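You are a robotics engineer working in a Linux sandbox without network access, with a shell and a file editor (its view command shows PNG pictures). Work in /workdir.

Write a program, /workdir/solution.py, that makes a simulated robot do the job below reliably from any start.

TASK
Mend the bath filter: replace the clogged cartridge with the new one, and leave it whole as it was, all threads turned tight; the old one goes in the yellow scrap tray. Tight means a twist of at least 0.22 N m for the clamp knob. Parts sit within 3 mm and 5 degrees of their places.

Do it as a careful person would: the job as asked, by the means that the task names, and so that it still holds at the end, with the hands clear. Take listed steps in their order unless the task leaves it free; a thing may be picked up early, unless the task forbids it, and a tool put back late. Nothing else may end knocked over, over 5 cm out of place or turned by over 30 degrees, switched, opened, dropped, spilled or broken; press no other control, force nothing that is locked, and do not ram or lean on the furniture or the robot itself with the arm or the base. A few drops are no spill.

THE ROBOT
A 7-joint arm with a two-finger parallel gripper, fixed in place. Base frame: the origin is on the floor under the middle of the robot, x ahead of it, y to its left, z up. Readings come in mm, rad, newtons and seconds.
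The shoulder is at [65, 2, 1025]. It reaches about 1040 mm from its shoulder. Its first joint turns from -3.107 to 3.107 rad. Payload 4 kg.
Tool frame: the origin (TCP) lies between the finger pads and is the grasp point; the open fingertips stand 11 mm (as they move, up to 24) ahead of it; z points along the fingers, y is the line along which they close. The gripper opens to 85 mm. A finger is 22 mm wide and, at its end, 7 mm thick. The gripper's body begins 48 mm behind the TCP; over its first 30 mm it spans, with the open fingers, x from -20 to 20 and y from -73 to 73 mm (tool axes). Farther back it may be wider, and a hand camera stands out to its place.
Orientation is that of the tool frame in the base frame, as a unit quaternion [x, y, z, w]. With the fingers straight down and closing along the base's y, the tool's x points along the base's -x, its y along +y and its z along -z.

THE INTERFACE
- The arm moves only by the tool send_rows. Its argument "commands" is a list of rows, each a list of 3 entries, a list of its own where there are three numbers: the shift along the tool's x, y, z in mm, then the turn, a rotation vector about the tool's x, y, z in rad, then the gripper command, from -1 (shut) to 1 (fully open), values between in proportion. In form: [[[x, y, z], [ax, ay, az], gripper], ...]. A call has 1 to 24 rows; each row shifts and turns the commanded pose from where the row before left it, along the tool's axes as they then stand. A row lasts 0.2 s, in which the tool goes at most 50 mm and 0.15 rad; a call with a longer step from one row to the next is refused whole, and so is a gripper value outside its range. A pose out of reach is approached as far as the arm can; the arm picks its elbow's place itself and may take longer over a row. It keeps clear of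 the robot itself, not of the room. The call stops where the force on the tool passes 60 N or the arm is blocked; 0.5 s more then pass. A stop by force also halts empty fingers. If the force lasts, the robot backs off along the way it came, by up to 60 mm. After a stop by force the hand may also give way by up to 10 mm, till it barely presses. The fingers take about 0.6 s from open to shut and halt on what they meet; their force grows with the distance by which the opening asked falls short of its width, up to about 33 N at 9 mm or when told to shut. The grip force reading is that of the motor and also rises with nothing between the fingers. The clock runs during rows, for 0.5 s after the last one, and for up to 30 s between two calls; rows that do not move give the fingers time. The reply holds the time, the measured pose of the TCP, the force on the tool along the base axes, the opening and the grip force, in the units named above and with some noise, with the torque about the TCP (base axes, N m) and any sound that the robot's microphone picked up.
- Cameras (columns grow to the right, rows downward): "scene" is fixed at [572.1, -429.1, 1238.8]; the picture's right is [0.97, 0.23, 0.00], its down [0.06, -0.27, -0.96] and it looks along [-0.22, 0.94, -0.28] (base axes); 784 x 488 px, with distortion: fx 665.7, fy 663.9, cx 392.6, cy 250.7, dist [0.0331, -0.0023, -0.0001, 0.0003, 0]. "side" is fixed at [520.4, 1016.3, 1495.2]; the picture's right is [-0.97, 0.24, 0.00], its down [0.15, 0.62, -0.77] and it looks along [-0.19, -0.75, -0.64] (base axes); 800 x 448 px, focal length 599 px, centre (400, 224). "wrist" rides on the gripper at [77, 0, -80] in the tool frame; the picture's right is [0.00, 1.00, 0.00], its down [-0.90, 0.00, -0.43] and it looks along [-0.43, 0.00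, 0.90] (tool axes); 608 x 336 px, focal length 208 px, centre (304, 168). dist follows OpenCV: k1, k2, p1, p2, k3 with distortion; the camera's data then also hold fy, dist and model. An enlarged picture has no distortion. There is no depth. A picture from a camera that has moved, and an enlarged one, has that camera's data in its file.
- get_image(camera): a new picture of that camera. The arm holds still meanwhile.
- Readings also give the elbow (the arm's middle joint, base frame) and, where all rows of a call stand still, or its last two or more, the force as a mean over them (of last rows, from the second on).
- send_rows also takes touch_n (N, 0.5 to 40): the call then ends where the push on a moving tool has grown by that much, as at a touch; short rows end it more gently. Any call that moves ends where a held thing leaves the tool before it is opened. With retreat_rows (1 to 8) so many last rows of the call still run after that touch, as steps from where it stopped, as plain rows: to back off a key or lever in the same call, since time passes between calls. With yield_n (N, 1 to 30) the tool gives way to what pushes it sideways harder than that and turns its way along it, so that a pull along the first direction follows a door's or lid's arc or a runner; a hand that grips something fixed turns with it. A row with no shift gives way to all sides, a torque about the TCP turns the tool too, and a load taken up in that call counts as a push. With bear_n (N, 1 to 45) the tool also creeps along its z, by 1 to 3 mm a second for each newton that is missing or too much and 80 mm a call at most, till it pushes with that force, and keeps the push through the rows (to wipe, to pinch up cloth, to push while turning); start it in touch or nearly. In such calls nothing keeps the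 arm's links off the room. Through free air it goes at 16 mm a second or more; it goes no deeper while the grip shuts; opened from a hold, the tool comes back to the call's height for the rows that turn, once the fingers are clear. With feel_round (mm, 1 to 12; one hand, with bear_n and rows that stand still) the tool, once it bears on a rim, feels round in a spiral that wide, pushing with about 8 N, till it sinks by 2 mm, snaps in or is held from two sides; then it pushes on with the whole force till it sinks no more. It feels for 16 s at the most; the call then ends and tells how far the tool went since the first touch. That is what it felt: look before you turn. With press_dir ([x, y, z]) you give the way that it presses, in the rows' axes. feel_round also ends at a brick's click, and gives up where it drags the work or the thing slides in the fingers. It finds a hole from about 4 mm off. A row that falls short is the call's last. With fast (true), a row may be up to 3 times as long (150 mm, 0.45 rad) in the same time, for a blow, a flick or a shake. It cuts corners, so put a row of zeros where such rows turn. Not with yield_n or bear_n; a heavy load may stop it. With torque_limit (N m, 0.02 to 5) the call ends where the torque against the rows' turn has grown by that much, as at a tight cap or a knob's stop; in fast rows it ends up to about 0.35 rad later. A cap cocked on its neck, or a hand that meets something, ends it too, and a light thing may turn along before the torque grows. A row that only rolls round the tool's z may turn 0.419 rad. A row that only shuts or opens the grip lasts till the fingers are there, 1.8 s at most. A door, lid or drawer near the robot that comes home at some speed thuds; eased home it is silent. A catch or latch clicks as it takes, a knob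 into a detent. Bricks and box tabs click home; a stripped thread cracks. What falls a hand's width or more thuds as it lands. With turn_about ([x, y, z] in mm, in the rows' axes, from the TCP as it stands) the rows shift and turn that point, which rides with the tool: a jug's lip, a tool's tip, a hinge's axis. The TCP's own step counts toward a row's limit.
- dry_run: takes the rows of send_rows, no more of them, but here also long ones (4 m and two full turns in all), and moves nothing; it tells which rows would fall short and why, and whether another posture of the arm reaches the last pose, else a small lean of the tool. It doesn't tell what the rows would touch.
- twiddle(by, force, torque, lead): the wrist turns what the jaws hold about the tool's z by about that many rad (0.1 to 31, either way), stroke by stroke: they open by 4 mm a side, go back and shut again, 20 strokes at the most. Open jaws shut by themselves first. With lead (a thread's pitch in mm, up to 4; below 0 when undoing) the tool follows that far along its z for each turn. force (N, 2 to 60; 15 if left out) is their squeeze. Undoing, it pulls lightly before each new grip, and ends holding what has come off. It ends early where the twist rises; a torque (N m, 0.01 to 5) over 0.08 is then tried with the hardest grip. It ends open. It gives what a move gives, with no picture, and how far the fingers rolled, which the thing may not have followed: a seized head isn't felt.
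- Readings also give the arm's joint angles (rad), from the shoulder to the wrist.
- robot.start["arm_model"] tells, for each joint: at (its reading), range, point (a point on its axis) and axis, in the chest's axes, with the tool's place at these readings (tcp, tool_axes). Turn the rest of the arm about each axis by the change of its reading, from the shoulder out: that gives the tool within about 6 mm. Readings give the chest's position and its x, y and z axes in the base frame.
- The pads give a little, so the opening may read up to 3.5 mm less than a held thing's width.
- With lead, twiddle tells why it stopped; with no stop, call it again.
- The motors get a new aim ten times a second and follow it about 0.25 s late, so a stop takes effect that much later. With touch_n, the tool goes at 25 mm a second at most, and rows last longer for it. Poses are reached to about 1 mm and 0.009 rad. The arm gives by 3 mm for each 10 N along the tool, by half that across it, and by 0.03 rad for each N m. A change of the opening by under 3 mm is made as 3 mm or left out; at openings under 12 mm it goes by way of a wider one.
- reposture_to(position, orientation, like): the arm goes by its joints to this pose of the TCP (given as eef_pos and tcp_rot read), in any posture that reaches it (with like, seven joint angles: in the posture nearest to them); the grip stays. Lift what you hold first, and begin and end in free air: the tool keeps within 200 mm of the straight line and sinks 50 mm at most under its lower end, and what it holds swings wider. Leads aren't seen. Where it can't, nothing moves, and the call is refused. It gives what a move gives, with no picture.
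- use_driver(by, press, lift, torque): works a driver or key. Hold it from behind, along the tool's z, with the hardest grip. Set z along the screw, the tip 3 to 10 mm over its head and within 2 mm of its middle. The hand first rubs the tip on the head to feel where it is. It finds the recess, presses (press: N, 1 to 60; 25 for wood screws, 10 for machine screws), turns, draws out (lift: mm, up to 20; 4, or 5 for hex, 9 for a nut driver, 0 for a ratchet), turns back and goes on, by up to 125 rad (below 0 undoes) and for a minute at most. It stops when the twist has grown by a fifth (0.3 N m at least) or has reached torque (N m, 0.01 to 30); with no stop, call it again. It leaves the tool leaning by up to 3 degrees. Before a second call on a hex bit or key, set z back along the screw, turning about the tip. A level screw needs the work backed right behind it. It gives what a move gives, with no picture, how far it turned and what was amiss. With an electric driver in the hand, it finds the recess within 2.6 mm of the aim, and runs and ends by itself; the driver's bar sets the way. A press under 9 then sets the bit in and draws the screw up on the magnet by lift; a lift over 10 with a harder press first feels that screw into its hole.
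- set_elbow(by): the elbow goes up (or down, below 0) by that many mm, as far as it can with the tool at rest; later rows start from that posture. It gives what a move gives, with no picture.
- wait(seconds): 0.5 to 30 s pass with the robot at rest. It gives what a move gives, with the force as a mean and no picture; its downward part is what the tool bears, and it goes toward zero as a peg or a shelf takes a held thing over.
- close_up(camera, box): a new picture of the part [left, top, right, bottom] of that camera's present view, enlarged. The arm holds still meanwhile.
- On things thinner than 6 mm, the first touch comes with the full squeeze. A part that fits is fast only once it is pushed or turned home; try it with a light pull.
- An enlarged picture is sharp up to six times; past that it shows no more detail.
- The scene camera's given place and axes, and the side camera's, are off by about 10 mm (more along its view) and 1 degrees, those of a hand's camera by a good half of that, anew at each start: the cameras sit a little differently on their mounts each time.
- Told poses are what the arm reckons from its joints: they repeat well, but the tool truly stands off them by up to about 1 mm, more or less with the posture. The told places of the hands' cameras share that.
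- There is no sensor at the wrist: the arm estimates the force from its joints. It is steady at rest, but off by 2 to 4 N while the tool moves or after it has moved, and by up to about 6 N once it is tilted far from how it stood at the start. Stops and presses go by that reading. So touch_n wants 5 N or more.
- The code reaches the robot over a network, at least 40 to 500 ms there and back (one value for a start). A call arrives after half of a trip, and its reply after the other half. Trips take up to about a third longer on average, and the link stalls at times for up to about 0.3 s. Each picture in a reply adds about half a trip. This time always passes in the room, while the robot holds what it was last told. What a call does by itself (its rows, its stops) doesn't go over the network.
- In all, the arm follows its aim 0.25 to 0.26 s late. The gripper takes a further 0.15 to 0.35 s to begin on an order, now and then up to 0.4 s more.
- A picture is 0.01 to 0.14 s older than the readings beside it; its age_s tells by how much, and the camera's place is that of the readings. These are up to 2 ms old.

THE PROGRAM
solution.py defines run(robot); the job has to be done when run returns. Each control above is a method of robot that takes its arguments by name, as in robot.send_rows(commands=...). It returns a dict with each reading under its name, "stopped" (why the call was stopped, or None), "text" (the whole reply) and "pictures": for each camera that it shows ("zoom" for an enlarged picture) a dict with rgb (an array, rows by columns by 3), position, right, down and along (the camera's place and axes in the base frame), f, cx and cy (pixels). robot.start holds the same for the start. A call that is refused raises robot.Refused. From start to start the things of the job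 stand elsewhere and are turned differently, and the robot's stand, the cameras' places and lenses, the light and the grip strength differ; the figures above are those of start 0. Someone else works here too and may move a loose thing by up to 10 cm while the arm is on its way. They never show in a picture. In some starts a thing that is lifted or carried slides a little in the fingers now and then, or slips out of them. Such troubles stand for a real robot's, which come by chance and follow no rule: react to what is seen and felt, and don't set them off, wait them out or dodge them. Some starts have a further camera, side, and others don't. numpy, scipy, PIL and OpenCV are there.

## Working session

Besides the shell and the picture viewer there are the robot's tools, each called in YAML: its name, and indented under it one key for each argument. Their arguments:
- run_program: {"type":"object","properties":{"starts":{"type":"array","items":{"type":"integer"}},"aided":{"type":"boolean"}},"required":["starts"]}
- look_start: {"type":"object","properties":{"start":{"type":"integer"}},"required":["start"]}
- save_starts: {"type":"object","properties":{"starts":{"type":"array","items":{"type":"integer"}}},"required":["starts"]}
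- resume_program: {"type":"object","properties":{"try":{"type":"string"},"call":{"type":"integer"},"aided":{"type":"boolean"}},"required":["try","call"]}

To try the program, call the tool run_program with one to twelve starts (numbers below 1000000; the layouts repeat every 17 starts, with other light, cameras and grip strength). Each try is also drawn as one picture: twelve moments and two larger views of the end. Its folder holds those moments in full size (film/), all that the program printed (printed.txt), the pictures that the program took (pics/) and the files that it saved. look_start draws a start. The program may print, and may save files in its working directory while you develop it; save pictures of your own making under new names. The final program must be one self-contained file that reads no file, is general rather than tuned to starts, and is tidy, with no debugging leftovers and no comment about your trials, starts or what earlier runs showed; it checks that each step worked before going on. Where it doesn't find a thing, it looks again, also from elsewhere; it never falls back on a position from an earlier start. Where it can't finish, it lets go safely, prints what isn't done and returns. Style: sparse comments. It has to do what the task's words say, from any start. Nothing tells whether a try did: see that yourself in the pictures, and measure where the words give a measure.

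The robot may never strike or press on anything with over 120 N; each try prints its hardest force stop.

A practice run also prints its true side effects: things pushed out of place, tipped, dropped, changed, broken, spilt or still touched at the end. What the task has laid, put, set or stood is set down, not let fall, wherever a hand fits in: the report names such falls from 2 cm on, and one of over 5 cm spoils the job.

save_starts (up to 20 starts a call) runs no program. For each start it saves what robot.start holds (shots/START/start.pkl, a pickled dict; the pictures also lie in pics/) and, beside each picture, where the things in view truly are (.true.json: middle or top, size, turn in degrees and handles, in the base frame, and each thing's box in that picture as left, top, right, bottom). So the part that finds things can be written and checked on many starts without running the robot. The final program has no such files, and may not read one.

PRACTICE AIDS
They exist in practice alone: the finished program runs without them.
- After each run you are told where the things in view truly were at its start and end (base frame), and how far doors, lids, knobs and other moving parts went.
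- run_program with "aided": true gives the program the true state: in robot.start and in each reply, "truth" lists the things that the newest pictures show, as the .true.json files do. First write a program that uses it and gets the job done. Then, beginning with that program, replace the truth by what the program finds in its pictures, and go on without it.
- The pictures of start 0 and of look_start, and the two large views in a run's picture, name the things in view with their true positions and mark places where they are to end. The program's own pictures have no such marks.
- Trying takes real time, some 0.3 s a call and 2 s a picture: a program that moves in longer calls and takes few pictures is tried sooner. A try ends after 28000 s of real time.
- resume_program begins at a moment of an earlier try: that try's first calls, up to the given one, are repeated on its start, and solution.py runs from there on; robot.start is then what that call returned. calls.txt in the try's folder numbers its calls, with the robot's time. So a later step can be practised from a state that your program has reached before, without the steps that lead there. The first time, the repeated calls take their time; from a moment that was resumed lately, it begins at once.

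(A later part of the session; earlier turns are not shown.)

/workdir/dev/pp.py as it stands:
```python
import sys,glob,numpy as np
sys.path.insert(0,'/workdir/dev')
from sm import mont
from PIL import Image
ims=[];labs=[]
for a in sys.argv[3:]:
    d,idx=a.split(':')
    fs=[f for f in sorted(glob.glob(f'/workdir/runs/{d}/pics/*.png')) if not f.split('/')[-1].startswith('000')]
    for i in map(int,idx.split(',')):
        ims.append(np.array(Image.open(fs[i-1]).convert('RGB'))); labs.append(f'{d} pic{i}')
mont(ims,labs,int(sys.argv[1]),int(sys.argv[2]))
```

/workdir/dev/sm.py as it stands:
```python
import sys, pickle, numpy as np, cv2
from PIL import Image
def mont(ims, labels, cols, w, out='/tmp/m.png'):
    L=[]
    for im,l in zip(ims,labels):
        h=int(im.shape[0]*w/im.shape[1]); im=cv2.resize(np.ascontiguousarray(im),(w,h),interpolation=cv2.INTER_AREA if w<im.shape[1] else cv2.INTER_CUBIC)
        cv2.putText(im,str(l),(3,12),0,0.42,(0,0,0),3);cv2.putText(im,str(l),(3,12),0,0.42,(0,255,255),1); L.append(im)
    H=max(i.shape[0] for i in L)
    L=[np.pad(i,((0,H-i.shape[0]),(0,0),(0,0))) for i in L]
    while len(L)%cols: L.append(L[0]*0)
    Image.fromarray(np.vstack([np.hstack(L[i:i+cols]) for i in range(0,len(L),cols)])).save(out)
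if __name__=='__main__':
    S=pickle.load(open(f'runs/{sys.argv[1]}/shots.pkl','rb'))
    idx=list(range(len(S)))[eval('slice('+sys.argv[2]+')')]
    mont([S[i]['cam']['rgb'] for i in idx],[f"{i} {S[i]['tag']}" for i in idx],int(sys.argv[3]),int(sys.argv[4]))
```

```bash
cd /workdir; cat dev/tight.sh; echo; cat dev/harness.py; echo; cat /tmp/wide.py; ls runs | tail -30
```

```text
for d in runs/$1_*; do echo -n "${d:14} "; awk '/^start_thread/{f=1} f' $d/log.txt | python3 -c "
import sys,re
out=[];g=0
for l in sys.stdin:
    if l.startswith('turn_tight'): out.append('|T')
    if l.startswith('is_scrapped'): break
    if l.startswith('BASE'): out.append('B'+l.split('],')[1].strip())
    m=re.search(r'send (\d+) (\{.*?\})? ?t .* F \[.*?\] (\S+) o (\S+) (\S+)',l)
    if m and (m[1]=='3' or m[2]): out.append(m[3]+('L' if m[2] else '')); g=max(g,float(m[5]))
i=out.index('|T') if '|T' in out else 0
print(' '.join(out[i-2:]), 'grip', g)
"; done



# ================= dev harness
import pickle, time, traceback, builtins
LOG = open('log.txt', 'w')
TRUTH = {}
T0 = time.time()
def log(*a):
    LOG.write(' '.join(str(x) for x in a) + '\n'); LOG.flush()
def print(*a):
    log('PRINT', *a); builtins.print(*a)
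def r1(x, n=1): return np.round(np.array(x, float), n).tolist()
def fmt(x):
    if isinstance(x, Pose): return f'P{r1(x.p)}/{np.degrees(x.tilt):.1f}'
    if isinstance(x, Part): return x.name
    if isinstance(x, np.ndarray): return str(r1(x, 2)) if x.size < 8 else 'arr'
    if isinstance(x, (list, tuple)): return '(' + ' '.join(fmt(y) for y in x[:3]) + ')'
    if isinstance(x, (float, np.floating)): return f'{x:.2f}'
    if isinstance(x, View): return 'view'
    return str(x)[:60]
class Spy:
    def __init__(s, robot):
        s.r = robot; s.start = robot.start; s.Refused = robot.Refused; s.n = 0; s.pics = 0; s.base = None
        for t in robot.start.get('truth', []): TRUTH[t['name']] = t
    def __getattr__(s, name):
        def call(**kw):
            try: l = getattr(s.r, name)(**kw)
            except s.Refused as e:
                log('   REFUSED', name, e); raise
            s.n += 1
            for t in l.get('truth') or []: TRUTH[t['name']] = t
            b = TRUTH.get('filter base')
            if b and (b['centre'], b['yaw']) != getattr(s, 'base', None) : s.base = (b['centre'], b['yaw']); log('BASE', s.base)
            opts = {k: v for k, v in kw.items() if k not in ('commands', 'orientation', 'like')}
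            if name in ('get_image', 'close_up'):
                s.pics += 1; log(f'   #{s.n} pic{s.pics}', opts)
            elif name == 'dry_run': log(f'   #{s.n} dry', l['text'][:150])
            elif name != 'wait':
                extra = [k[:60] + ':' + str(v)[:110] for k, v in l.items() if k not in ('stopped', 'text', 'time', 'eef_pos', 'tcp_rot', 'force', 'wrist_torque', 'opening', 'gripper_force', 'joint angles', 'elbow', 'chest position', 'chest axes', 'truth', 'pictures', 'mean force') and not k.startswith(('joints allow', 'stopped'))]
                log(f'   #{s.n}', name[:4], len(kw.get('commands', [])), opts or '', 't', l['time'], l['eef_pos'], 'F', l['force'], l['wrist_torque'][2], 'o', l['opening'], l['gripper_force'], 'j', r1(l['joint angles']), (l['stopped'] or '')[:70], *extra)
            return l
        return call
def err(part, pose):
    t = TRUTH.get(part.name)
    if not t or not isinstance(pose, Pose): return ''
    return f"ERR {r1(pose.at([0, 0, -part.height / 2]) - t['centre'])} tilt {t['tilt']} yaw {t['yaw']}"
def trace(cls, name):
    f = getattr(cls, name)
    def g(self, *a, **k):
        if name not in QUIET: log(name, *[fmt(x) for x in a])
        try: out = f(self, *a, **k)
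        except Mishap as e:
            log(' !!', name, e); raise
        part = a[0] if a and isinstance(a[0], Part) else getattr(self, 'held', None)
        if out is not None or name in QUIET: log(' ->', name, fmt(part), fmt(out), err(part, out) if part else '', *MERIT[-1:] * (name in QUIET))
        if name == 'calibrate': log('FOOT', r1(self.bench.foot), 'mount', r1(self.arm.mount, 3), 'gains', r1(self.arm.gains, 3), err(KNOB, self.bench.seat(KNOB)))
        if name == 'survey':
            log('TRAY', fmt(self.bench.tray), TRUTH.get('yellow scrap tray'))
            cv2.imwrite('relief.png', np.uint8(np.clip((self.bench.relief() - self.bench.z) * 2, 0, 255))[::-1])
        return out
    setattr(cls, name, g)
QUIET = ('inspect', 'check_hold', 'spot')
MERIT = []
_verified = verified
def verified(*a, **k):
    out = _verified(*a, **k); c = colour_match(a[0], a[2], out[0].p[None], out[0].R[None])[0]; MERIT.append(f'm{out[1]:.2f}c{c:.2f}'); MERIT[:] = [' '.join(' '.join(MERIT).split()[-3:])]; return out
for n in ('sight_knob calibrate survey inspect spot locate approach lift check_hold take carry touch_down release park scrap bring_to_stud lower_over_stud secure fit '
          'seize_knob knob_is_free undo_knob start_thread refit_knob turn_tight recover is_scrapped locate_tray stand_back').split():
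    if hasattr(Job, n): trace(Job, n)
_run = run
def run(robot):
    spy = Spy(robot)
    try: _run(spy)
    except Exception:
        log(traceback.format_exc()); builtins.print(traceback.format_exc()[-600:])
    log('END', TRUTH, 'calls', spy.n, 'pics', spy.pics, 'cpu', time.process_time(), 'real', time.time() - T0)

_roll = Arm.roll
def roll(self, angle, rate=0.4, *a, **k):
    out = _roll(self, angle, rate, *a, **k)
    if rate == 0.035 or k.get('torque_limit'): self.look()
    return out
Arm.roll = roll
041_start723
041_start725
042_start8101
042_start8202
042_start8303
042_start8404
042_start8505
042_start8606
042_start8707
042_start8808
042_start8909
042_start9010
042_start9111
042_start9212
043_start1300
043_start1303
043_start1304
043_start1305
043_start1306
043_start1307
043_start1308
043_start1309
043_start1310
043_start1311
043_start1312
043_start1313
044_start1306
044_start714
044_start720
044_start9212
```

```bash
cd /workdir; bash dev/tight.sh 044; cat src/b_bench.py
```

```text
1306 -0.06L -0.52L |T B-46.0) -0.01 0.33 B-47.0) B-47.0) 0.11 B-48.0) 0.2 B-49.0) B-51.0) 0.75 B-51.0) B-52.0) 0.54 0.82 B-53.0) 0.88 -0.36 grip 45.2
714 0.35L -0.27L |T B-45.0) 0.73 0.86 1.31 0.82 0.12 grip 44.4
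720 0.04L 0.02L |T 0.29 0.69 B-46.0) 0.43 B-47.0) 0.33 B-48.0) 0.79 B-49.0) 0.67 0.0 grip 43.5
9212 -0.09L -0.47L |T -0.11 -0.04 B-46.0) 0.58 B-47.0) 0.38 0.91 B-48.0) 0.79 B-48.0) B-49.0) -0.19 grip 41.2


def red_patches(view):
    """Where the knob's top would be for each compact red patch, ranged by the patch's size."""
    count, _, stats, centres = cv2.connectedComponentsWithStats(np.uint8(view.likeness('red') > 0.5))
    for (_, _, width, height, area), centre in zip(stats[1:], centres[1:]):
        if area > max(60, 0.55 * width * height) and max(width, height) < 2 * min(width, height):
            yield view.at_depth(centre, view.f * 43 / width) + 10 * UP


def has_blue_under(view, top):
    pixels = view.project(top - np.arange(25, 165, 4.0)[:, None] * UP)
    return np.sum(sample(view.likeness('blue'), pixels) * view.frames(pixels)) > 1.5


# ---------------------------------------------------------------- the bench

CELL = 4.0
KNOB_TOP, STUD_TOP, TRAY_TOP = 194, 180, 35
SEATS = {KNOB: KNOB_TOP, BOWL: 168, OLD: 144, NEW: 144}
# where a part's lowest point can rest: on the bench, on the filter's base, or caught on what stands there
FLOORS = {KNOB: (0, 36, 168), BOWL: (0, 36, 93), OLD: (0, 36, 44), NEW: (0, 36, 44)}
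BASE_RADIUS, TRAY_HALF = 105, np.array([75.0, 70.0])


def grown(image, by):
    size = 2 * int(np.ceil(by / CELL)) + 1
    return cv2.dilate(image, cv2.getStructuringElement(cv2.MORPH_ELLIPSE, (size, size)))


class Bench:
    """A map of the bench round the filter's foot, and where the parts were last seen."""

    def __init__(self, foot):
        self.foot, self.z = foot, foot[2]
        steps = np.arange(-700, 700, CELL)
        self.points = foot + np.stack(np.meshgrid(steps, steps, [0]), -1)[:, :, 0]
        self.bare = np.zeros(self.points.shape[:2], bool)
        self.pale = self.bare.copy()
        self.extent = np.zeros(self.bare.shape, np.uint8)
        self.tray = None
        self.poses = {part: self.seat(part) for part in (KNOB, BOWL, OLD)}

    def seat(self, part):
        return Pose(self.foot + SEATS[part] * UP)

    def on_stud(self, pose):
        return apart(pose.p, self.foot) < 15 and pose.tilt < 0.3

    def at_seat_height(self, part, pose):
        return pose.tilt < 0.06 and abs(pose.p[2] - self.z - SEATS[part]) < 3

    def is_seated(self, part):
        return self.on_stud(self.poses[part]) and self.at_seat_height(part, self.poses[part])

    def record(self, part, pose):
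        """Note a part's pose; one that stands at the height of its seat also tells where the filter is."""
        if self.at_seat_height(part, pose):
            off = (pose.p - self.foot) * [1, 1, 0]
            off *= 1 if np.linalg.norm(off) > 3 else 0.25
            self.poses.update({other: at.shifted(off) for other, at in self.poses.items() if self.on_stud(at)})
            self.foot = self.foot + off
        self.poses[part] = pose

    def bears(self, points, floor):
        """Whether there is anything at that height for a part to rest on."""
        return self.lookup(self.extent, points) > 0 if floor == self.z else apart(points, self.foot) < BASE_RADIUS + 25

    def in_tray(self, part):
        return np.all(abs(self.tray.local(self.poses[part].at(part.hull()))[:, :2]) < TRAY_HALF + 4)

    def cells(self, points):
        index = np.round((points[..., :2] - self.points[0, 0, :2]) / CELL).astype(np.int32)
        return np.clip(index, 0, len(self.points) - 1)

    def lookup(self, grid, points):
        index = self.cells(points)
        return grid[index[..., 1], index[..., 0]]

    def flatten(self, view, image, height=0):
        """The picture laid onto the map, 0 where the camera doesn't see it."""
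        points = self.points + height * UP
        return sample(image, view.project(points)) * view.shows(points)

    def bare_in(self, view):
        """Which cells have the colour that prevails round the filter."""
        green, warm, light = (self.flatten(view, c) for c in (view.green, view.warm, view.light))
        distance = apart(self.points, self.foot)
        around = (light > 0) & (distance > 100) & (distance < 220)
        usual = np.median(light[around])
        darkest = usual - np.interp(usual, [5.3, 5.5], [0.7, 0.25])    # a washed-out bench is brighter than it shows
        return ((abs(green - np.median(green[around])) < 0.05) & (abs(warm - np.median(warm[around])) < 0.2)
                & (light > darkest))

    def note(self, view):
        self.bare |= cv2.medianBlur(np.uint8(self.bare_in(view)), 5) > 0
        self.pale |= self.flatten(view, view.likeness('white')) > 0.3
        patches, _ = cv2.findContours(np.uint8(self.bare), cv2.RETR_EXTERNAL, cv2.CHAIN_APPROX_SIMPLE)
        cv2.fillConvexPoly(self.extent, cv2.convexHull(max(patches, key=cv2.contourArea)), 1)

    def find_tray(self, view, near, radius):
        """The yellow rectangle of the tray's size that stands out best (or None), and its merit."""
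        yellow = self.flatten(view, view.likeness('yellow'), TRAY_TOP / 2)
        other = self.flatten(view, ramp(view.green, 0, 0.04) * ramp(-view.warm, -0.3, -0.2), TRAY_TOP / 2)
        steps = np.arange(-120, 121, CELL)
        window = np.stack(np.meshgrid(steps, steps, [0]), -1)[:, :, 0]
        best, merit = None, 0.35
        for yaw in np.radians(np.arange(0, 180, 6)):
            out = np.max(abs(window @ turn(yaw * UP))[..., :2] - TRAY_HALF, -1)
            kernel = np.float32(1.0 * (out < 4) - 1.0 * (out >= 4) * (out < 24)) / np.sum(out < 4)
            rating = cv2.filter2D(yellow - 0.5 * other, -1, kernel) * (apart(self.points, near) < radius)
            if rating.max() > merit:
                best, merit = Pose(self.points.reshape(-1, 3)[rating.argmax()], turn(yaw * UP)), rating.max()
        return best, merit

    def relief(self, without=None, clutter=45):
        """The height of what stands on each cell; unknown things count as clutter, pale ones as cloth."""
        heights = np.float32(np.where(self.bare, 0, np.where(self.pale, clutter / 3, clutter)))

        def stamp(points, draw=cv2.fillConvexPoly):
            mask = np.zeros_like(heights)
            draw(mask, cv2.convexHull(self.cells(points)), float(points[:, 2].max() - self.z))
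            np.maximum(heights, mask, out=heights)

        ring = heading(np.linspace(0, 2 * np.pi, 16, endpoint=False))
        if self.tray:
            corners = self.tray.at([[x * TRAY_HALF[0], y * TRAY_HALF[1], TRAY_TOP] for x in (-1, 1) for y in (-1, 1)])
            heights[apart(self.points, self.tray.p) < 130] = 0
            stamp(corners, lambda mask, hull, z: cv2.polylines(mask, [hull], True, z, 2))
        if without not in self.poses or not self.on_stud(self.poses[without]):
            stamp(self.foot + 8 * ring + STUD_TOP * UP)
        for part, pose in self.poses.items():
            if part is not without:
                stamp(pose.at(part.hull()))
        return heights + self.z

    def clear_away(self, part):
        """Mark as bare the patch that a part covers or hides."""
        self.bare |= (apart(self.points, self.poses[part].p) < 60) & (apart(self.points, self.foot) > BASE_RADIUS)

    def avoid(self, point):
        self.bare &= apart(self.points, point) > 25

    def free_spots(self, part):
        """Places to stand a part on, first those that are roomy and well in from the bench's edge."""
        relief, out, away = self.relief(part), apart(self.points, SHOULDER), apart(self.points, self.foot)
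        empty = self.bare & (relief == self.z) & (away > BASE_RADIUS)
        room, tall, edge = (cv2.distanceTransform(np.uint8(cells), cv2.DIST_L2, 5) * CELL
                            for cells in (empty, relief < self.z + 50, self.extent))
        rating = (np.minimum(room, 75) + 0.5 * np.minimum(tall, 130) + 0.4 * np.minimum(edge, 130 + part.height)
                  - 0.05 * away - 3 * abs(out - np.clip(out, 400, 690 - 0.2 * part.height)))
        rating[room < max(part.solid)[0] + 20] = -np.inf
        for _ in range(5):
            if np.isfinite(rating.max()):
                spot = self.points.reshape(-1, 3)[rating.argmax()]
                rating[apart(self.points, spot) < 60] = -np.inf
                yield spot
```

```bash
cd /workdir; ls runs/043_start1306 runs/044_start1306; cat runs/043_start1306/calls.txt | tail -70
```

```text
runs/043_start1306:
calls.txt
film
film.png
pics
printed.txt
solution.py

runs/044_start1306:
calls.txt
film
film.png
log.txt
pics
printed.txt
relief.png
solution.py
391 540.9 s send_rows
392 544.2 s send_rows
393 544.4 s close_up
394 545.6 s send_rows
395 546.4 s send_rows
396 548.2 s send_rows
397 551.5 s send_rows
398 552.8 s send_rows
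399 556.0 s send_rows
400 556.2 s close_up
401 557.2 s send_rows
402 558.1 s send_rows
403 559.8 s send_rows
404 565.3 s send_rows
405 573.2 s send_rows
406 574.8 s send_rows
407 576.3 s send_rows
408 580.0 s send_rows
409 580.1 s close_up
410 581.2 s send_rows
411 582.9 s send_rows
412 588.4 s send_rows
413 593.9 s send_rows
414 595.5 s send_rows
415 597.4 s send_rows
416 601.2 s send_rows
417 601.4 s close_up
418 602.4 s send_rows
419 603.9 s send_rows
420 611.8 s send_rows
421 617.6 s send_rows
422 618.9 s send_rows
423 621.5 s send_rows
424 621.7 s close_up
425 622.7 s send_rows
426 623.6 s send_rows
427 625.4 s send_rows
428 626.6 s send_rows
429 626.8 s close_up
430 628.2 s send_rows
431 628.4 s close_up
432 629.8 s send_rows
433 630.0 s close_up
434 631.4 s send_rows
435 631.6 s close_up
436 633.0 s send_rows
437 633.2 s close_up
438 634.6 s send_rows
439 634.8 s close_up
440 636.2 s send_rows
441 636.4 s close_up
442 637.8 s send_rows
443 638.0 s close_up
444 640.2 s send_rows
445 640.4 s close_up
446 641.8 s send_rows
447 642.0 s close_up
448 644.8 s send_rows
449 646.0 s send_rows
450 646.2 s close_up
451 648.7 s send_rows
452 649.5 s send_rows
453 652.6 s reposture_to
454 653.9 s send_rows
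455 654.1 s get_image
456 654.8 s close_up
457 657.0 s send_rows
458 657.9 s send_rows
459 659.0 s reposture_to
460 659.9 s send_rows
```

```bash
cd /workdir; awk '/^start_thread/{f=1} f' runs/044_start1306/log.txt | cut -c1-220 | tail -110
```

```text
   #480 pic127 {'camera': 'wrist', 'box': [204, 170, 416, 288]}
 -> inspect clamp knob P[565.1, 381.1, 956.6]/0.3 ERR [0.1, -1.0, 0.6] tilt 0 yaw 118.0 m0.98c0.98 m0.98c0.98 m0.97c0.97
   #481 send 1  t 655.9 [564.3, 381.4, 958.6] F [-1.6, -0.1, 1.0] -0.07 o 57.6 0.0 j [0.4, 1.0, -0.9, 0.8, 0.7, 1.6, 1.4] 
   #482 send 1  t 656.8 [564.8, 381.2, 958.0] F [-2.4, -0.6, 0.0] -0.06 o 57.6 0.1 j [0.4, 1.0, -0.9, 0.8, 0.7, 1.6, 1.4] 
   #483 send 1  t 658.5 [566.0, 380.7, 959.1] F [0.1, 0.8, 2.3] -0.16 o 40.4 44.2 j [0.4, 1.0, -0.9, 0.8, 0.7, 1.6, 1.4] 
 -> seize_knob None 1.45 
   #484 send 24 {'torque_limit': 0.45} t 665.2 [564.4, 380.7, 958.8] F [-4.7, -2.9, 3.5] -0.18 o 40.4 44.0 j [0.4, 0.9, -0.6, 0.8, 0.5, 1.5, 0.0] 
   #485 send 24 {'torque_limit': 0.45} t 670.6 [564.3, 382.4, 958.4] F [-3.9, 3.1, 1.3] -0.04 o 40.4 43.8 j [0.5, 0.9, -0.4, 0.8, 0.3, 1.5, -1.3] 
   #486 send 5 {'torque_limit': 0.45} t 672.3 [564.5, 382.6, 958.4] F [-2.5, 2.0, 1.5] 0.0 o 40.4 44.5 j [0.5, 0.9, -0.3, 0.8, 0.2, 1.5, -1.6] 
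   #487 pic128 {'camera': 'wrist'}
seize_knob 1.57
   #488 send 1  t 673.8 [565.3, 380.6, 957.9] F [-0.6, 0.4, 1.3] -0.07 o 57.6 0.1 j [0.5, 0.9, -0.3, 0.8, 0.2, 1.5, -1.6] 
   #489 send 8  t 677.5 [565.8, 380.4, 957.6] F [-2.2, 1.1, 2.6] -0.09 o 57.6 0.1 j [0.4, 1.0, -1.0, 0.8, 0.8, 1.6, 1.2] 
   #490 pic129 {'camera': 'wrist', 'box': [203, 170, 417, 288]}
 -> inspect clamp knob P[565.0, 381.1, 955.8]/0.3 ERR [0.0, -1.0, 0.8] tilt 0 yaw -63.0 m0.98c0.98 m0.97c0.97 m0.96c0.97
   #491 send 1  t 678.6 [564.7, 381.6, 958.0] F [-1.9, -0.7, 2.1] -0.03 o 57.6 0.0 j [0.4, 1.0, -1.0, 0.8, 0.8, 1.6, 1.3] 
   #492 send 1  t 679.5 [564.8, 380.8, 958.0] F [-2.2, -0.5, 2.1] -0.1 o 57.6 0.0 j [0.4, 1.0, -1.0, 0.8, 0.8, 1.6, 1.3] 
   #493 send 1  t 681.3 [565.3, 381.3, 957.8] F [0.9, 2.3, 1.8] -0.19 o 40.4 44.7 j [0.4, 1.0, -1.0, 0.8, 0.8, 1.6, 1.3] 
 -> seize_knob None 0.66 
   #494 send 24 {'torque_limit': 0.45} t 688.4 [564.9, 381.2, 957.5] F [-2.9, 0.3, -2.0] -0.08 o 40.4 44.4 j [0.4, 1.0, -0.7, 0.8, 0.6, 1.6, -0.0] 
   #495 send 24 {'torque_limit': 0.45} t 694.2 [565.0, 381.6, 957.2] F [-0.8, 1.6, 0.0] -0.12 o 40.4 44.7 j [0.5, 0.9, -0.5, 0.8, 0.4, 1.5, -1.4] 
   #496 send 5 {'torque_limit': 0.45} t 696.3 [565.0, 381.7, 957.2] F [-0.6, 2.4, 0.3] 0.04 o 40.4 44.2 j [0.5, 0.9, -0.4, 0.8, 0.3, 1.5, -1.6] 
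   #497 pic130 {'camera': 'wrist'}
seize_knob 1.57
   #498 send 1  t 698.0 [565.1, 380.8, 957.2] F [-1.1, -0.2, -0.4] 0.02 o 57.6 0.1 j [0.5, 0.9, -0.4, 0.8, 0.3, 1.5, -1.6] 
   #499 send 8  t 701.6 [564.9, 380.8, 957.5] F [0.5, -0.1, 0.2] -0.03 o 57.6 0.1 j [0.4, 1.0, -1.0, 0.8, 0.8, 1.6, 1.2] 
   #500 pic131 {'camera': 'wrist', 'box': [205, 171, 417, 288]}
 -> inspect clamp knob P[565.2, 380.9, 955.3]/0.2 ERR [0.2, -1.1, 1.3] tilt 0 yaw 117.0 m0.97c0.97 m0.96c0.97 m0.96c0.97
   #501 send 1  t 702.8 [564.7, 380.8, 956.4] F [-0.7, 0.3, 0.6] -0.05 o 57.6 0.0 j [0.4, 1.0, -1.0, 0.8, 0.8, 1.6, 1.3] 
   #502 send 1  t 703.7 [565.8, 381.1, 957.9] F [-1.8, 1.1, -0.1] -0.01 o 57.6 0.1 j [0.4, 1.0, -1.0, 0.8, 0.8, 1.6, 1.3] 
   #503 send 1  t 706.3 [565.7, 381.3, 957.0] F [-2.9, 0.2, -2.0] 0.02 o 40.4 44.5 j [0.4, 1.0, -1.0, 0.8, 0.8, 1.6, 1.3] 
 -> seize_knob None 0.18 
   #504 send 24 {'torque_limit': 0.45} t 711.7 [565.2, 381.3, 956.7] F [-4.1, -3.5, -1.8] -0.06 o 40.4 44.7 j [0.4, 1.0, -0.8, 0.8, 0.6, 1.6, -0.0] 
   #505 send 24 {'torque_limit': 0.45} t 717.8 [565.0, 382.2, 956.4] F [-3.9, -3.8, 0.1] -0.52 o 40.4 44.7 j [0.5, 0.9, -0.6, 0.8, 0.4, 1.5, -1.3] stopped in row 23: the torque grew by the amount asked; the commanded 
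   #506 pic132 {'camera': 'wrist'}
turn_tight
seize_knob 1.00
   #507 send 1  t 720.0 [565.3, 382.0, 955.3] F [-2.6, -2.2, -1.8] 0.05 o 57.6 0.1 j [0.5, 0.9, -0.6, 0.8, 0.4, 1.5, -1.3] 
   #508 send 6  t 722.7 [565.3, 381.3, 955.4] F [-2.8, 0.2, -1.0] 0.02 o 57.6 0.0 j [0.4, 1.0, -0.9, 0.8, 0.7, 1.6, 0.7] 
   #509 pic133 {'camera': 'wrist', 'box': [203, 173, 417, 291]}
 -> inspect clamp knob P[565.1, 381.7, 955.0]/0.2 ERR [0.0, -0.3, 1.0] tilt 0 yaw -40.0 m0.96c0.97 m0.96c0.97 m1.00c1.00
   #510 send 1  t 723.9 [565.2, 382.8, 956.5] F [-2.0, -0.1, -1.8] -0.16 o 57.6 0.0 j [0.4, 1.0, -0.9, 0.8, 0.7, 1.6, 0.7] 
   #511 send 1  t 724.8 [565.1, 381.1, 957.4] F [-0.6, 0.4, -2.5] -0.13 o 57.6 0.0 j [0.4, 1.0, -0.9, 0.8, 0.7, 1.6, 0.7] 
   #512 send 1  t 726.5 [565.2, 381.4, 956.9] F [3.7, 1.0, -0.3] -0.12 o 40.8 44.1 j [0.4, 1.0, -0.9, 0.8, 0.7, 1.6, 0.7] 
 -> seize_knob None -0.12 
BASE ([565.0, 381.0, 850.0], -46.0)
   #513 send 3  t 727.8 [564.9, 380.7, 956.9] F [2.7, -1.2, -1.2] -0.01 o 40.8 44.9 j [0.4, 1.0, -0.9, 0.8, 0.7, 1.6, 0.6] 
   #514 pic134 {'camera': 'wrist'}
   #515 pic135 {'camera': 'wrist', 'box': [204, 170, 416, 287]}
 -> inspect clamp knob P[564.9, 380.5, 954.9]/0.6 ERR [-0.3, -0.5, 0.9] tilt 0 yaw -44.0 m0.96c0.97 m1.00c1.00 m0.97c1.00
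   #516 send 3  t 729.7 [564.6, 379.8, 956.6] F [-0.6, -1.4, -0.5] 0.33 o 40.8 44.8 j [0.4, 1.0, -0.9, 0.8, 0.7, 1.6, 0.5] 
   #517 pic136 {'camera': 'wrist'}
BASE ([565.0, 381.0, 850.0], -47.0)
   #518 pic137 {'camera': 'wrist', 'box': [204, 170, 416, 287]}
 -> inspect clamp knob P[564.5, 380.1, 954.8]/0.6 ERR [-0.6, -0.9, 0.8] tilt 0 yaw -49.0 m1.00c1.00 m0.97c1.00 m0.97c1.00
BASE ([564.0, 381.0, 850.0], -47.0)
   #519 send 3  t 731.5 [564.2, 380.1, 956.3] F [1.7, -1.6, 0.1] 0.11 o 40.8 44.7 j [0.4, 1.0, -0.9, 0.8, 0.7, 1.6, 0.4] 
   #520 pic138 {'camera': 'wrist'}
   #521 pic139 {'camera': 'wrist', 'box': [204, 170, 416, 287]}
 -> inspect clamp knob P[563.9, 380.6, 955.0]/0.2 ERR [-0.2, -0.4, 1.0] tilt 0 yaw -54.0 m0.97c1.00 m0.97c1.00 m0.99c1.00
BASE ([564.0, 382.0, 850.0], -48.0)
   #522 send 3  t 733.4 [563.8, 381.5, 956.0] F [0.5, -2.6, 0.9] 0.2 o 40.8 44.9 j [0.4, 1.0, -0.9, 0.8, 0.7, 1.6, 0.3] 
BASE ([564.0, 383.0, 850.0], -49.0)
   #523 pic140 {'camera': 'wrist'}
   #524 pic141 {'camera': 'wrist', 'box': [204, 170, 416, 287]}
 -> inspect clamp knob P[563.6, 381.9, 954.9]/0.3 ERR [-0.4, -1.1, 0.9] tilt 0 yaw -58.0 m0.97c1.00 m0.99c1.00 m0.98c1.00
BASE ([564.0, 383.0, 850.0], -51.0)
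   #525 send 3  t 735.2 [564.1, 382.0, 955.9] F [-1.8, 1.9, 0.5] 0.75 o 40.8 45.2 j [0.4, 1.0, -0.9, 0.8, 0.7, 1.6, 0.3] 
BASE ([565.0, 383.0, 850.0], -51.0)
   #526 pic142 {'camera': 'wrist'}
   #527 pic143 {'camera': 'wrist', 'box': [204, 170, 416, 287]}
 -> inspect clamp knob P[564.2, 382.0, 954.7]/0.4 ERR [-0.9, -1.0, 0.7] tilt 0 yaw -63.0 m0.99c1.00 m0.98c1.00 m0.99c1.00
BASE ([565.0, 383.0, 850.0], -52.0)
   #528 send 3  t 737.1 [564.6, 381.9, 955.9] F [-3.1, 1.2, 0.6] 0.54 o 40.8 44.9 j [0.4, 1.0, -0.9, 0.8, 0.7, 1.6, 0.2] 
   #529 pic144 {'camera': 'wrist'}
   #530 pic145 {'camera': 'wrist', 'box': [204, 170, 416, 287]}
 -> inspect clamp knob P[564.1, 382.4, 955.0]/0.3 ERR [-0.9, -0.5, 1.0] tilt 0 yaw -68.0 m0.98c1.00 m0.99c1.00 m0.95c1.00
   #531 send 3  t 739.7 [564.4, 381.7, 956.0] F [-1.6, -0.4, -0.9] 0.82 o 41.2 44.8 j [0.4, 1.0, -0.8, 0.8, 0.7, 1.6, 0.1] 
   #532 pic146 {'camera': 'wrist'}
BASE ([565.0, 383.0, 850.0], -53.0)
   #533 pic147 {'camera': 'wrist', 'box': [204, 170, 416, 287]}
 -> inspect clamp knob P[564.3, 382.5, 954.9]/0.2 ERR [-0.7, -0.6, 0.9] tilt 0 yaw -71.0 m0.99c1.00 m0.95c1.00 m0.93c1.00
   #534 send 3  t 741.5 [564.4, 382.0, 956.2] F [-0.7, -0.3, -2.6] 0.88 o 41.6 44.3 j [0.4, 1.0, -0.8, 0.8, 0.7, 1.6, 0.0] 
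   #535 pic148 {'camera': 'wrist'}
   #536 pic149 {'camera': 'wrist', 'box': [204, 170, 416, 287]}
 -> inspect clamp knob P[564.7, 382.5, 955.1]/0.1 ERR [-0.3, -0.5, 1.1] tilt 0 yaw -71.0 m0.95c1.00 m0.93c1.00 m0.97c1.00
 -> turn_tight None True 
   #537 send 1  t 744.1 [564.8, 381.3, 956.4] F [-1.2, -0.4, 1.6] -0.1 o 63.6 0.1 j [0.4, 1.0, -0.8, 0.8, 0.6, 1.6, -0.0] 
   #538 send 3  t 745.4 [564.1, 381.4, 996.8] F [-2.0, -0.2, -1.5] -0.36 o 63.6 0.1 j [0.4, 1.0, -0.8, 0.7, 0.6, 1.7, 0.0] 
   #539 pic150 {'camera': 'wrist', 'box': [227, 146, 389, 236]}
 -> inspect clamp knob P[564.8, 382.8, 955.0]/0.3 ERR [-0.1, -0.1, 1.0] tilt 0 yaw -72.0 m0.93c1.00 m0.97c1.00 m1.00c1.00
scrap clogged cartridge
is_scrapped clogged cartridge
locate_tray [361.3, 561.55, 761.11]
   #540 send 8  t 748.0 [342.3, 526.3, 1130.8] F [-3.4, -2.0, 3.4] -0.17 o 63.6 0.0 j [0.6, 0.6, -1.0, 1.1, 0.6, 1.4, -0.3] 
   #541 send 1  t 748.9 [342.6, 526.2, 1130.0] F [-2.8, -1.5, 2.6] -0.2 o 63.6 0.1 j [0.6, 0.6, -1.0, 1.1, 0.6, 1.3, -0.3] 
   #542 repo 0 {'position': [342.57709257715874, 526.1973963171454, 1131.11384578746]} t 752.2 [342.3, 526.1, 1131.2] F [-0.4, -0.4, 0.3] -0.26 o 63.6 0.0 j [1.1, 0.4, -0.0, 1.1, 0.0, 1.3, 0.0] 
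   #543 send 1  t 753.1 [342.6, 526.4, 1130.8] F [-0.4, 0.3, -1.0] -0.12 o 63.6 0.0 j [1.1, 0.4, -0.0, 1.1, 0.0, 1.2, 0.0] 
   #544 send 1  t 754.4 [342.8, 526.3, 1130.7] F [-0.5, 0.1, -0.8] -0.11 o 85.2 0.1 j [1.1, 0.4, -0.0, 1.1, 0.0, 1.2, 0.0] 
   #545 pic151 {'camera': 'wrist'}
   #546 pic152 {'camera': 'wrist', 'box': [241, 121, 368, 191]}
 -> inspect clogged cartridge P[362.2, 566.1, 866.7]/0.4 ERR [-0.7, 0.4, 2.7] tilt 0 yaw -19.0 m0.97c1.00 m1.00c1.00 m1.00c1.00
 -> is_scrapped clogged cartridge True 
stand_back
   #547 send 7  t 758.2 [531.9, 357.5, 1131.0] F [0.0, 0.8, 1.0] -0.13 o 85.2 0.0 j [0.7, 0.4, 0.1, 1.1, -0.1, 1.2, 0.0] 
   #548 send 1  t 759.0 [533.6, 357.9, 1131.7] F [-1.6, 1.1, 0.7] -0.14 o 85.2 0.1 j [0.7, 0.4, 0.1, 1.1, -0.1, 1.3, 0.0] 
   #549 repo 0 {'position': [533.1591150213219, 357.47091846144406, 1131.11384578746]} t 761.0 [533.4, 356.9, 1131.3] F [-1.5, 0.7, -0.8] -0.21 o 85.2 0.1 j [0.7, 0.4, 0.1, 1.1, -0.0, 1.2, 0.0] 
   #550 send 1  t 761.8 [532.5, 358.3, 1131.0] F [-1.3, -0.3, -0.6] -0.16 o 85.2 0.1 j [0.7, 0.4, 0.1, 1.1, -0.0, 1.2, 0.0] 
PRINT The filter is mended.
END {'new cartridge': {'name': 'new cartridge', 'centre': [564.0, 383.0, 854.0], 'size': [56.0, 56.0, 100.0], 'yaw': -74.0, 'tilt': 180, 'foot_top_z': [804.0, 904.0]}, 'filter bowl': {'name': 'filter bowl', 'centre': [56
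```

```bash
cd /workdir; for n in 028 029 030 031 032 033 034 035 036 037 038 039 040; do if ls runs/${n}_*/log.txt >/dev/null 2>&1; then echo "== $n"; bash dev/tight.sh $n 2>/dev/null | cut -c1-200; fi; done
```

```text
== 028
101 -0.01L -0.21L |T 0.17 0.44 0.35 0.86 0.56 -0.02 grip 30.2
102 0.07L -0.32L |T B-45.0) B-45.0) 0.65 B-45.0) 0.61 B-46.0) 0.84 0.59 1.03 -0.09 grip 41.0
105 0.11L -0.15L |T 0.42 0.64 0.77 0.44 0.12 grip 28.1
106 0.06L 0.04L |T 0.43 0.66 0.46 0.8 0.33 0.58 0.03 grip 26.3
107 0.1L -0.54L |T 0.6 0.67 -0.08 grip 24.4
108 -0.1L -0.43L |T 0.5 0.35 0.64 0.51 0.75 0.58 -0.09 grip 32.2
109 -0.01L -0.32L |T 0.47 0.57 B-45.0) 0.35 B-46.0) 0.49 B-46.0) 0.81 0.8 -0.12 grip 34.6
110 0.12L -0.09L |T 0.55 B-45.0) 0.46 0.79 0.89 1.07 0.02 grip 39.2
111 0.17L -0.19L |T 0.69 B-45.0) 0.52 B-47.0) 0.64 B-48.0) 1.13 B-49.0) 1.01 B-50.0) 0.09 grip 43.3
112 -0.05L 0.0L |T 0.07 0.11 0.53 0.83 0.62 0.59 B-46.0) 0.58 B-46.0) -0.25 grip 30.3
113 0.03L -0.18L |T 0.58 B-45.0) 0.31 0.75 0.65 0.56 0.68 0.05 grip 35.3
3003 0.13L -0.2L |T 0.23 0.49 B-46.0) 0.63 0.94 0.53 0.63 -0.02 grip 33.4
== 029
0  grip 0
1 -0.07L -0.31L |T 0.19 0.64 0.85 0.87 1.09 -0.21 grip 33.1
12 0.01L -0.18L |T B-45.0) 0.23 0.64 0.77 0.91 0.86 -0.01 grip 41.5
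13 -0.07 grip 0.1
15  grip 0
2  grip 0
3  grip 0
4  grip 0
5 0.01L -0.01L |T 0.49 0.6 0.77 0.66 -0.15 grip 25.4
6  grip 0
7  grip 0
9  grip 0
== 031
203 -0.11L -0.1L |T 0.35 0.33 0.49 0.59 0.6 0.29 -0.05 grip 29.7
209 0.06L 0.12L |T 0.51 0.39 0.58 1.08 0.06 grip 34.3
211 B-45.0) -0.35L |T B-46.0) 0.54 0.71 0.85 0.75 -0.04 grip 41.4
301 0.02L -0.22L |T B-46.0) 0.55 B-46.0) 0.7 B-46.0) 0.71 B-46.0) B-48.0) 0.91 B-48.0) -0.02 grip 42.5
302 0.46L -0.24L |T 0.69 B-45.0) 0.62 -0.02 grip 23.2
303 0.11L 0.09L |T 0.68 0.85 0.75 0.91 0.15 grip 34.5
304 0.05L 0.01L |T 0.62 0.56 0.46 0.75 0.04 grip 29.1
305 -0.12L -0.27L |T 0.36 0.36 0.64 0.17 0.28 0.42 -0.14 grip 26.2
306 -0.11L -0.07L |T 0.37 0.3 0.72 0.69 0.58 -0.12 grip 25.4
307 -0.01L 0.02L |T 0.55 0.71 0.89 0.89 -0.17 grip 32.3
308 0.0L -0.07L |T 0.48 0.38 0.81 0.8 0.13 grip 34.3
309 -0.12L -0.28L |T 0.43 0.35 0.11 0.87 0.95 B-46.0) 0.94 -0.04 grip 33.3
== 032
10 -0.06L -0.12L |T 0.21 0.31 0.6 0.67 0.69 0.62 0.01 grip 29.5
11 0.15L -0.19L |T 0.41 0.54 0.3 1.0 0.58 0.02 grip 25.2
14 0.09L -0.28L |T 0.63 0.86 0.55 0.79 -0.04 grip 34.7
15  grip 0
16  grip 0
4  grip 0
401  grip 0
402 0.04L 0.02L |T B-45.0) 0.42 0.53 B-46.0) 0.6 B-46.0) 0.65 B-46.0) 0.13 grip 39.3
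403  grip 0
7  grip 0
8 0.01L -0.41L |T 0.43 0.18 0.84 0.22 -0.14 grip 26.9
9  grip 0
== 033
411 -0.02L -0.19L |T 0.55 0.26 0.73 0.48 0.36 -0.27 grip 28.3
412 B-45.0) -0.14L |T 1.18 B-46.0) 1.35 0.99 0.21 grip 36.2
413 0.37L -0.43L |T 0.65 0.7 0.95 0.51 -0.08 grip 35.2
414 B-44.0) -0.08L |T 0.42 B-44.0) 0.54 0.53 0.78 0.07 grip 36.4
415 0.3L -0.04L |T 0.73 0.89 0.74 0.41 0.11 grip 30.2
416 0.15L 0.04L |T 0.68 0.74 0.69 0.53 0.04 grip 34.6
417 -0.03L -0.08L |T 0.23 B-46.0) 0.3 0.36 0.56 0.76 0.69 -0.13 grip 40.1
418 0.05L -0.42L |T 0.52 B-45.0) 0.43 0.67 B-46.0) 0.71 0.05 grip 40.3
419 B-45.0) -0.27L |T B-46.0) 0.24 B-47.0) 0.17 B-48.0) 0.53 B-50.0) 0.49 B-51.0) 0.41 B-51.0) B-53.0) 0.53 -0.19 grip 43.2
420 0.23L -0.03L |T B-45.0) 0.33 0.77 B-46.0) 0.98 1.09 0.91 0.1 grip 31.2
421 -0.01L -0.11L |T 0.38 0.35 0.52 0.43 0.59 -0.01 grip 26.4
422 B-45.0) 0.0L |T -0.03 0.02 0.15 0.14 0.31 0.36 0.43 -0.09 grip 37.4
== 035
601 -0.04L -0.53L |T 0.2 0.68 0.46 0.91 0.71 -0.3 grip 34.1
602 0.25L 0.07L |T 0.71 B-45.0) 0.68 B-45.0) 0.87 0.82 -0.11 grip 25.6
603 B-45.0) -0.4L |T 0.08 0.41 B-46.0) 0.44 0.49 0.6 -0.17 grip 44.6
604 B-46.0) -0.55L |T 0.98 B-46.0) 0.87 B-47.0) 1.0 1.4 0.1 grip 43.4
605 0.28L -0.37L |T 0.46 0.85 0.52 0.75 0.03 grip 34.4
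606 -0.05L -0.21L |T 0.56 B-45.0) 0.68 B-46.0) 0.26 B-46.0) 0.94 B-47.0) 0.66 0.06 grip 39.2
607 0.22L 0.01L |T 0.6 0.99 B-45.0) 0.53 0.19 B-46.0) 0.8 0.13 grip 40.3
608 -0.14L -0.17L |T 0.19 0.26 0.65 0.46 0.48 0.29 -0.02 grip 28.4
609 -0.07L -0.11L grip 24.3
610 -0.26L -0.41L |T -0.02 0.17 0.4 B-45.0) 0.63 0.57 B-46.0) 0.84 -0.18 grip 32.4
611 -0.01L -0.13L |T 0.52 0.42 1.01 1.14 -0.01 grip 32.4
612 -0.03L -0.08L |T 0.39 0.36 0.62 0.49 -0.1 grip 30.4
== 036
504 0.04L -0.24L |T 0.39 0.47 0.59 0.78 -0.14 grip 38.2
609 -0.07L -0.34L |T 0.22 0.47 0.62 0.37 0.44 -0.21 grip 24.4
613 B-45.0) 0.09L |T 0.12 0.11 0.06 -0.04 -0.08 -0.13 0.01 0.05 0.02 0.05 0.02 0.09 -0.03 -0.05 0.01 -0.11 0.01 -0.08 -0.05 0.03 |T 0.04 -0.03 -0.12 -0.2 -0.18 -0.15 -0.15 0.0 -0.06 0.0 -0.1 -0.17 -0.
614 0.08L 0.03L |T 0.67 B-46.0) 0.64 B-46.0) 0.73 B-47.0) 0.9 B-48.0) B-48.0) 0.08 grip 42.2
615 0.4L -0.24L |T 0.67 0.71 -0.16 grip 28.4
616 -0.04L -0.33L |T 0.61 0.19 0.6 0.8 B-45.0) 0.88 0.05 grip 42.2
617 -0.01L -0.03L |T 0.3 0.52 0.5 0.81 0.35 0.78 0.05 grip 23.4
618 -0.06L -0.39L |T 0.49 0.33 0.46 0.47 0.95 -0.18 grip 37.6
619 0.04L -0.3L |T 0.41 0.37 B-45.0) 0.46 B-46.0) 1.05 -0.04 grip 41.0
620 0.05L -0.15L |T 0.2 0.6 0.44 0.94 1.12 -0.07 grip 43.0
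621 -0.03L -0.12L |T 0.47 0.44 0.51 0.41 -0.21 grip 31.4
622 B-45.0) -0.29L |T 0.2 0.56 0.76 1.03 0.86 -0.06 grip 33.2
== 037
10  grip 0
11 0.32L -0.04L |T 0.85 0.64 0.04 grip 25.4
14  grip 0
15  grip 0
16 0.0L 0.04L |T 0.41 0.5 0.26 0.57 0.6 -0.28 grip 31.2
4  grip 0
401  grip 0
402  grip 0
403  grip 0
7  grip 0
8 0.09L -0.14L |T 0.44 B-45.0) 0.68 B-45.0) 0.7 0.63 -0.1 grip 26.3
9 -0.15L -0.26L |T 0.39 0.3 0.47 0.46 0.13 0.46 -0.18 grip 30.3
== 039
1  grip 0
11  grip 0
14  grip 0
15  grip 0
2  grip 0
3  grip 0
4  grip 0
401 -0.11L -0.31L |T 0.31 0.4 0.28 0.43 0.42 -0.22 grip 24.5
402  grip 0
403 0.01L -0.24L |T 0.52 0.57 B-46.0) 0.75 0.64 0.11 grip 31.3
5 0.08L -0.08L |T 0.42 0.43 0.49 0.51 -0.01 grip 25.2
7 -0.03L -0.63L |T B-45.0) 0.66 B-46.0) 0.17 0.36 B-47.0) 0.56 0.61 -0.14 grip 41.3
== 040
4  grip 0
```

```bash
cd /workdir; python dev/pp.py 3 608 044_start1306:134,136,138,140,142,144,146,148,149 && echo ok
```

```text
ok
```

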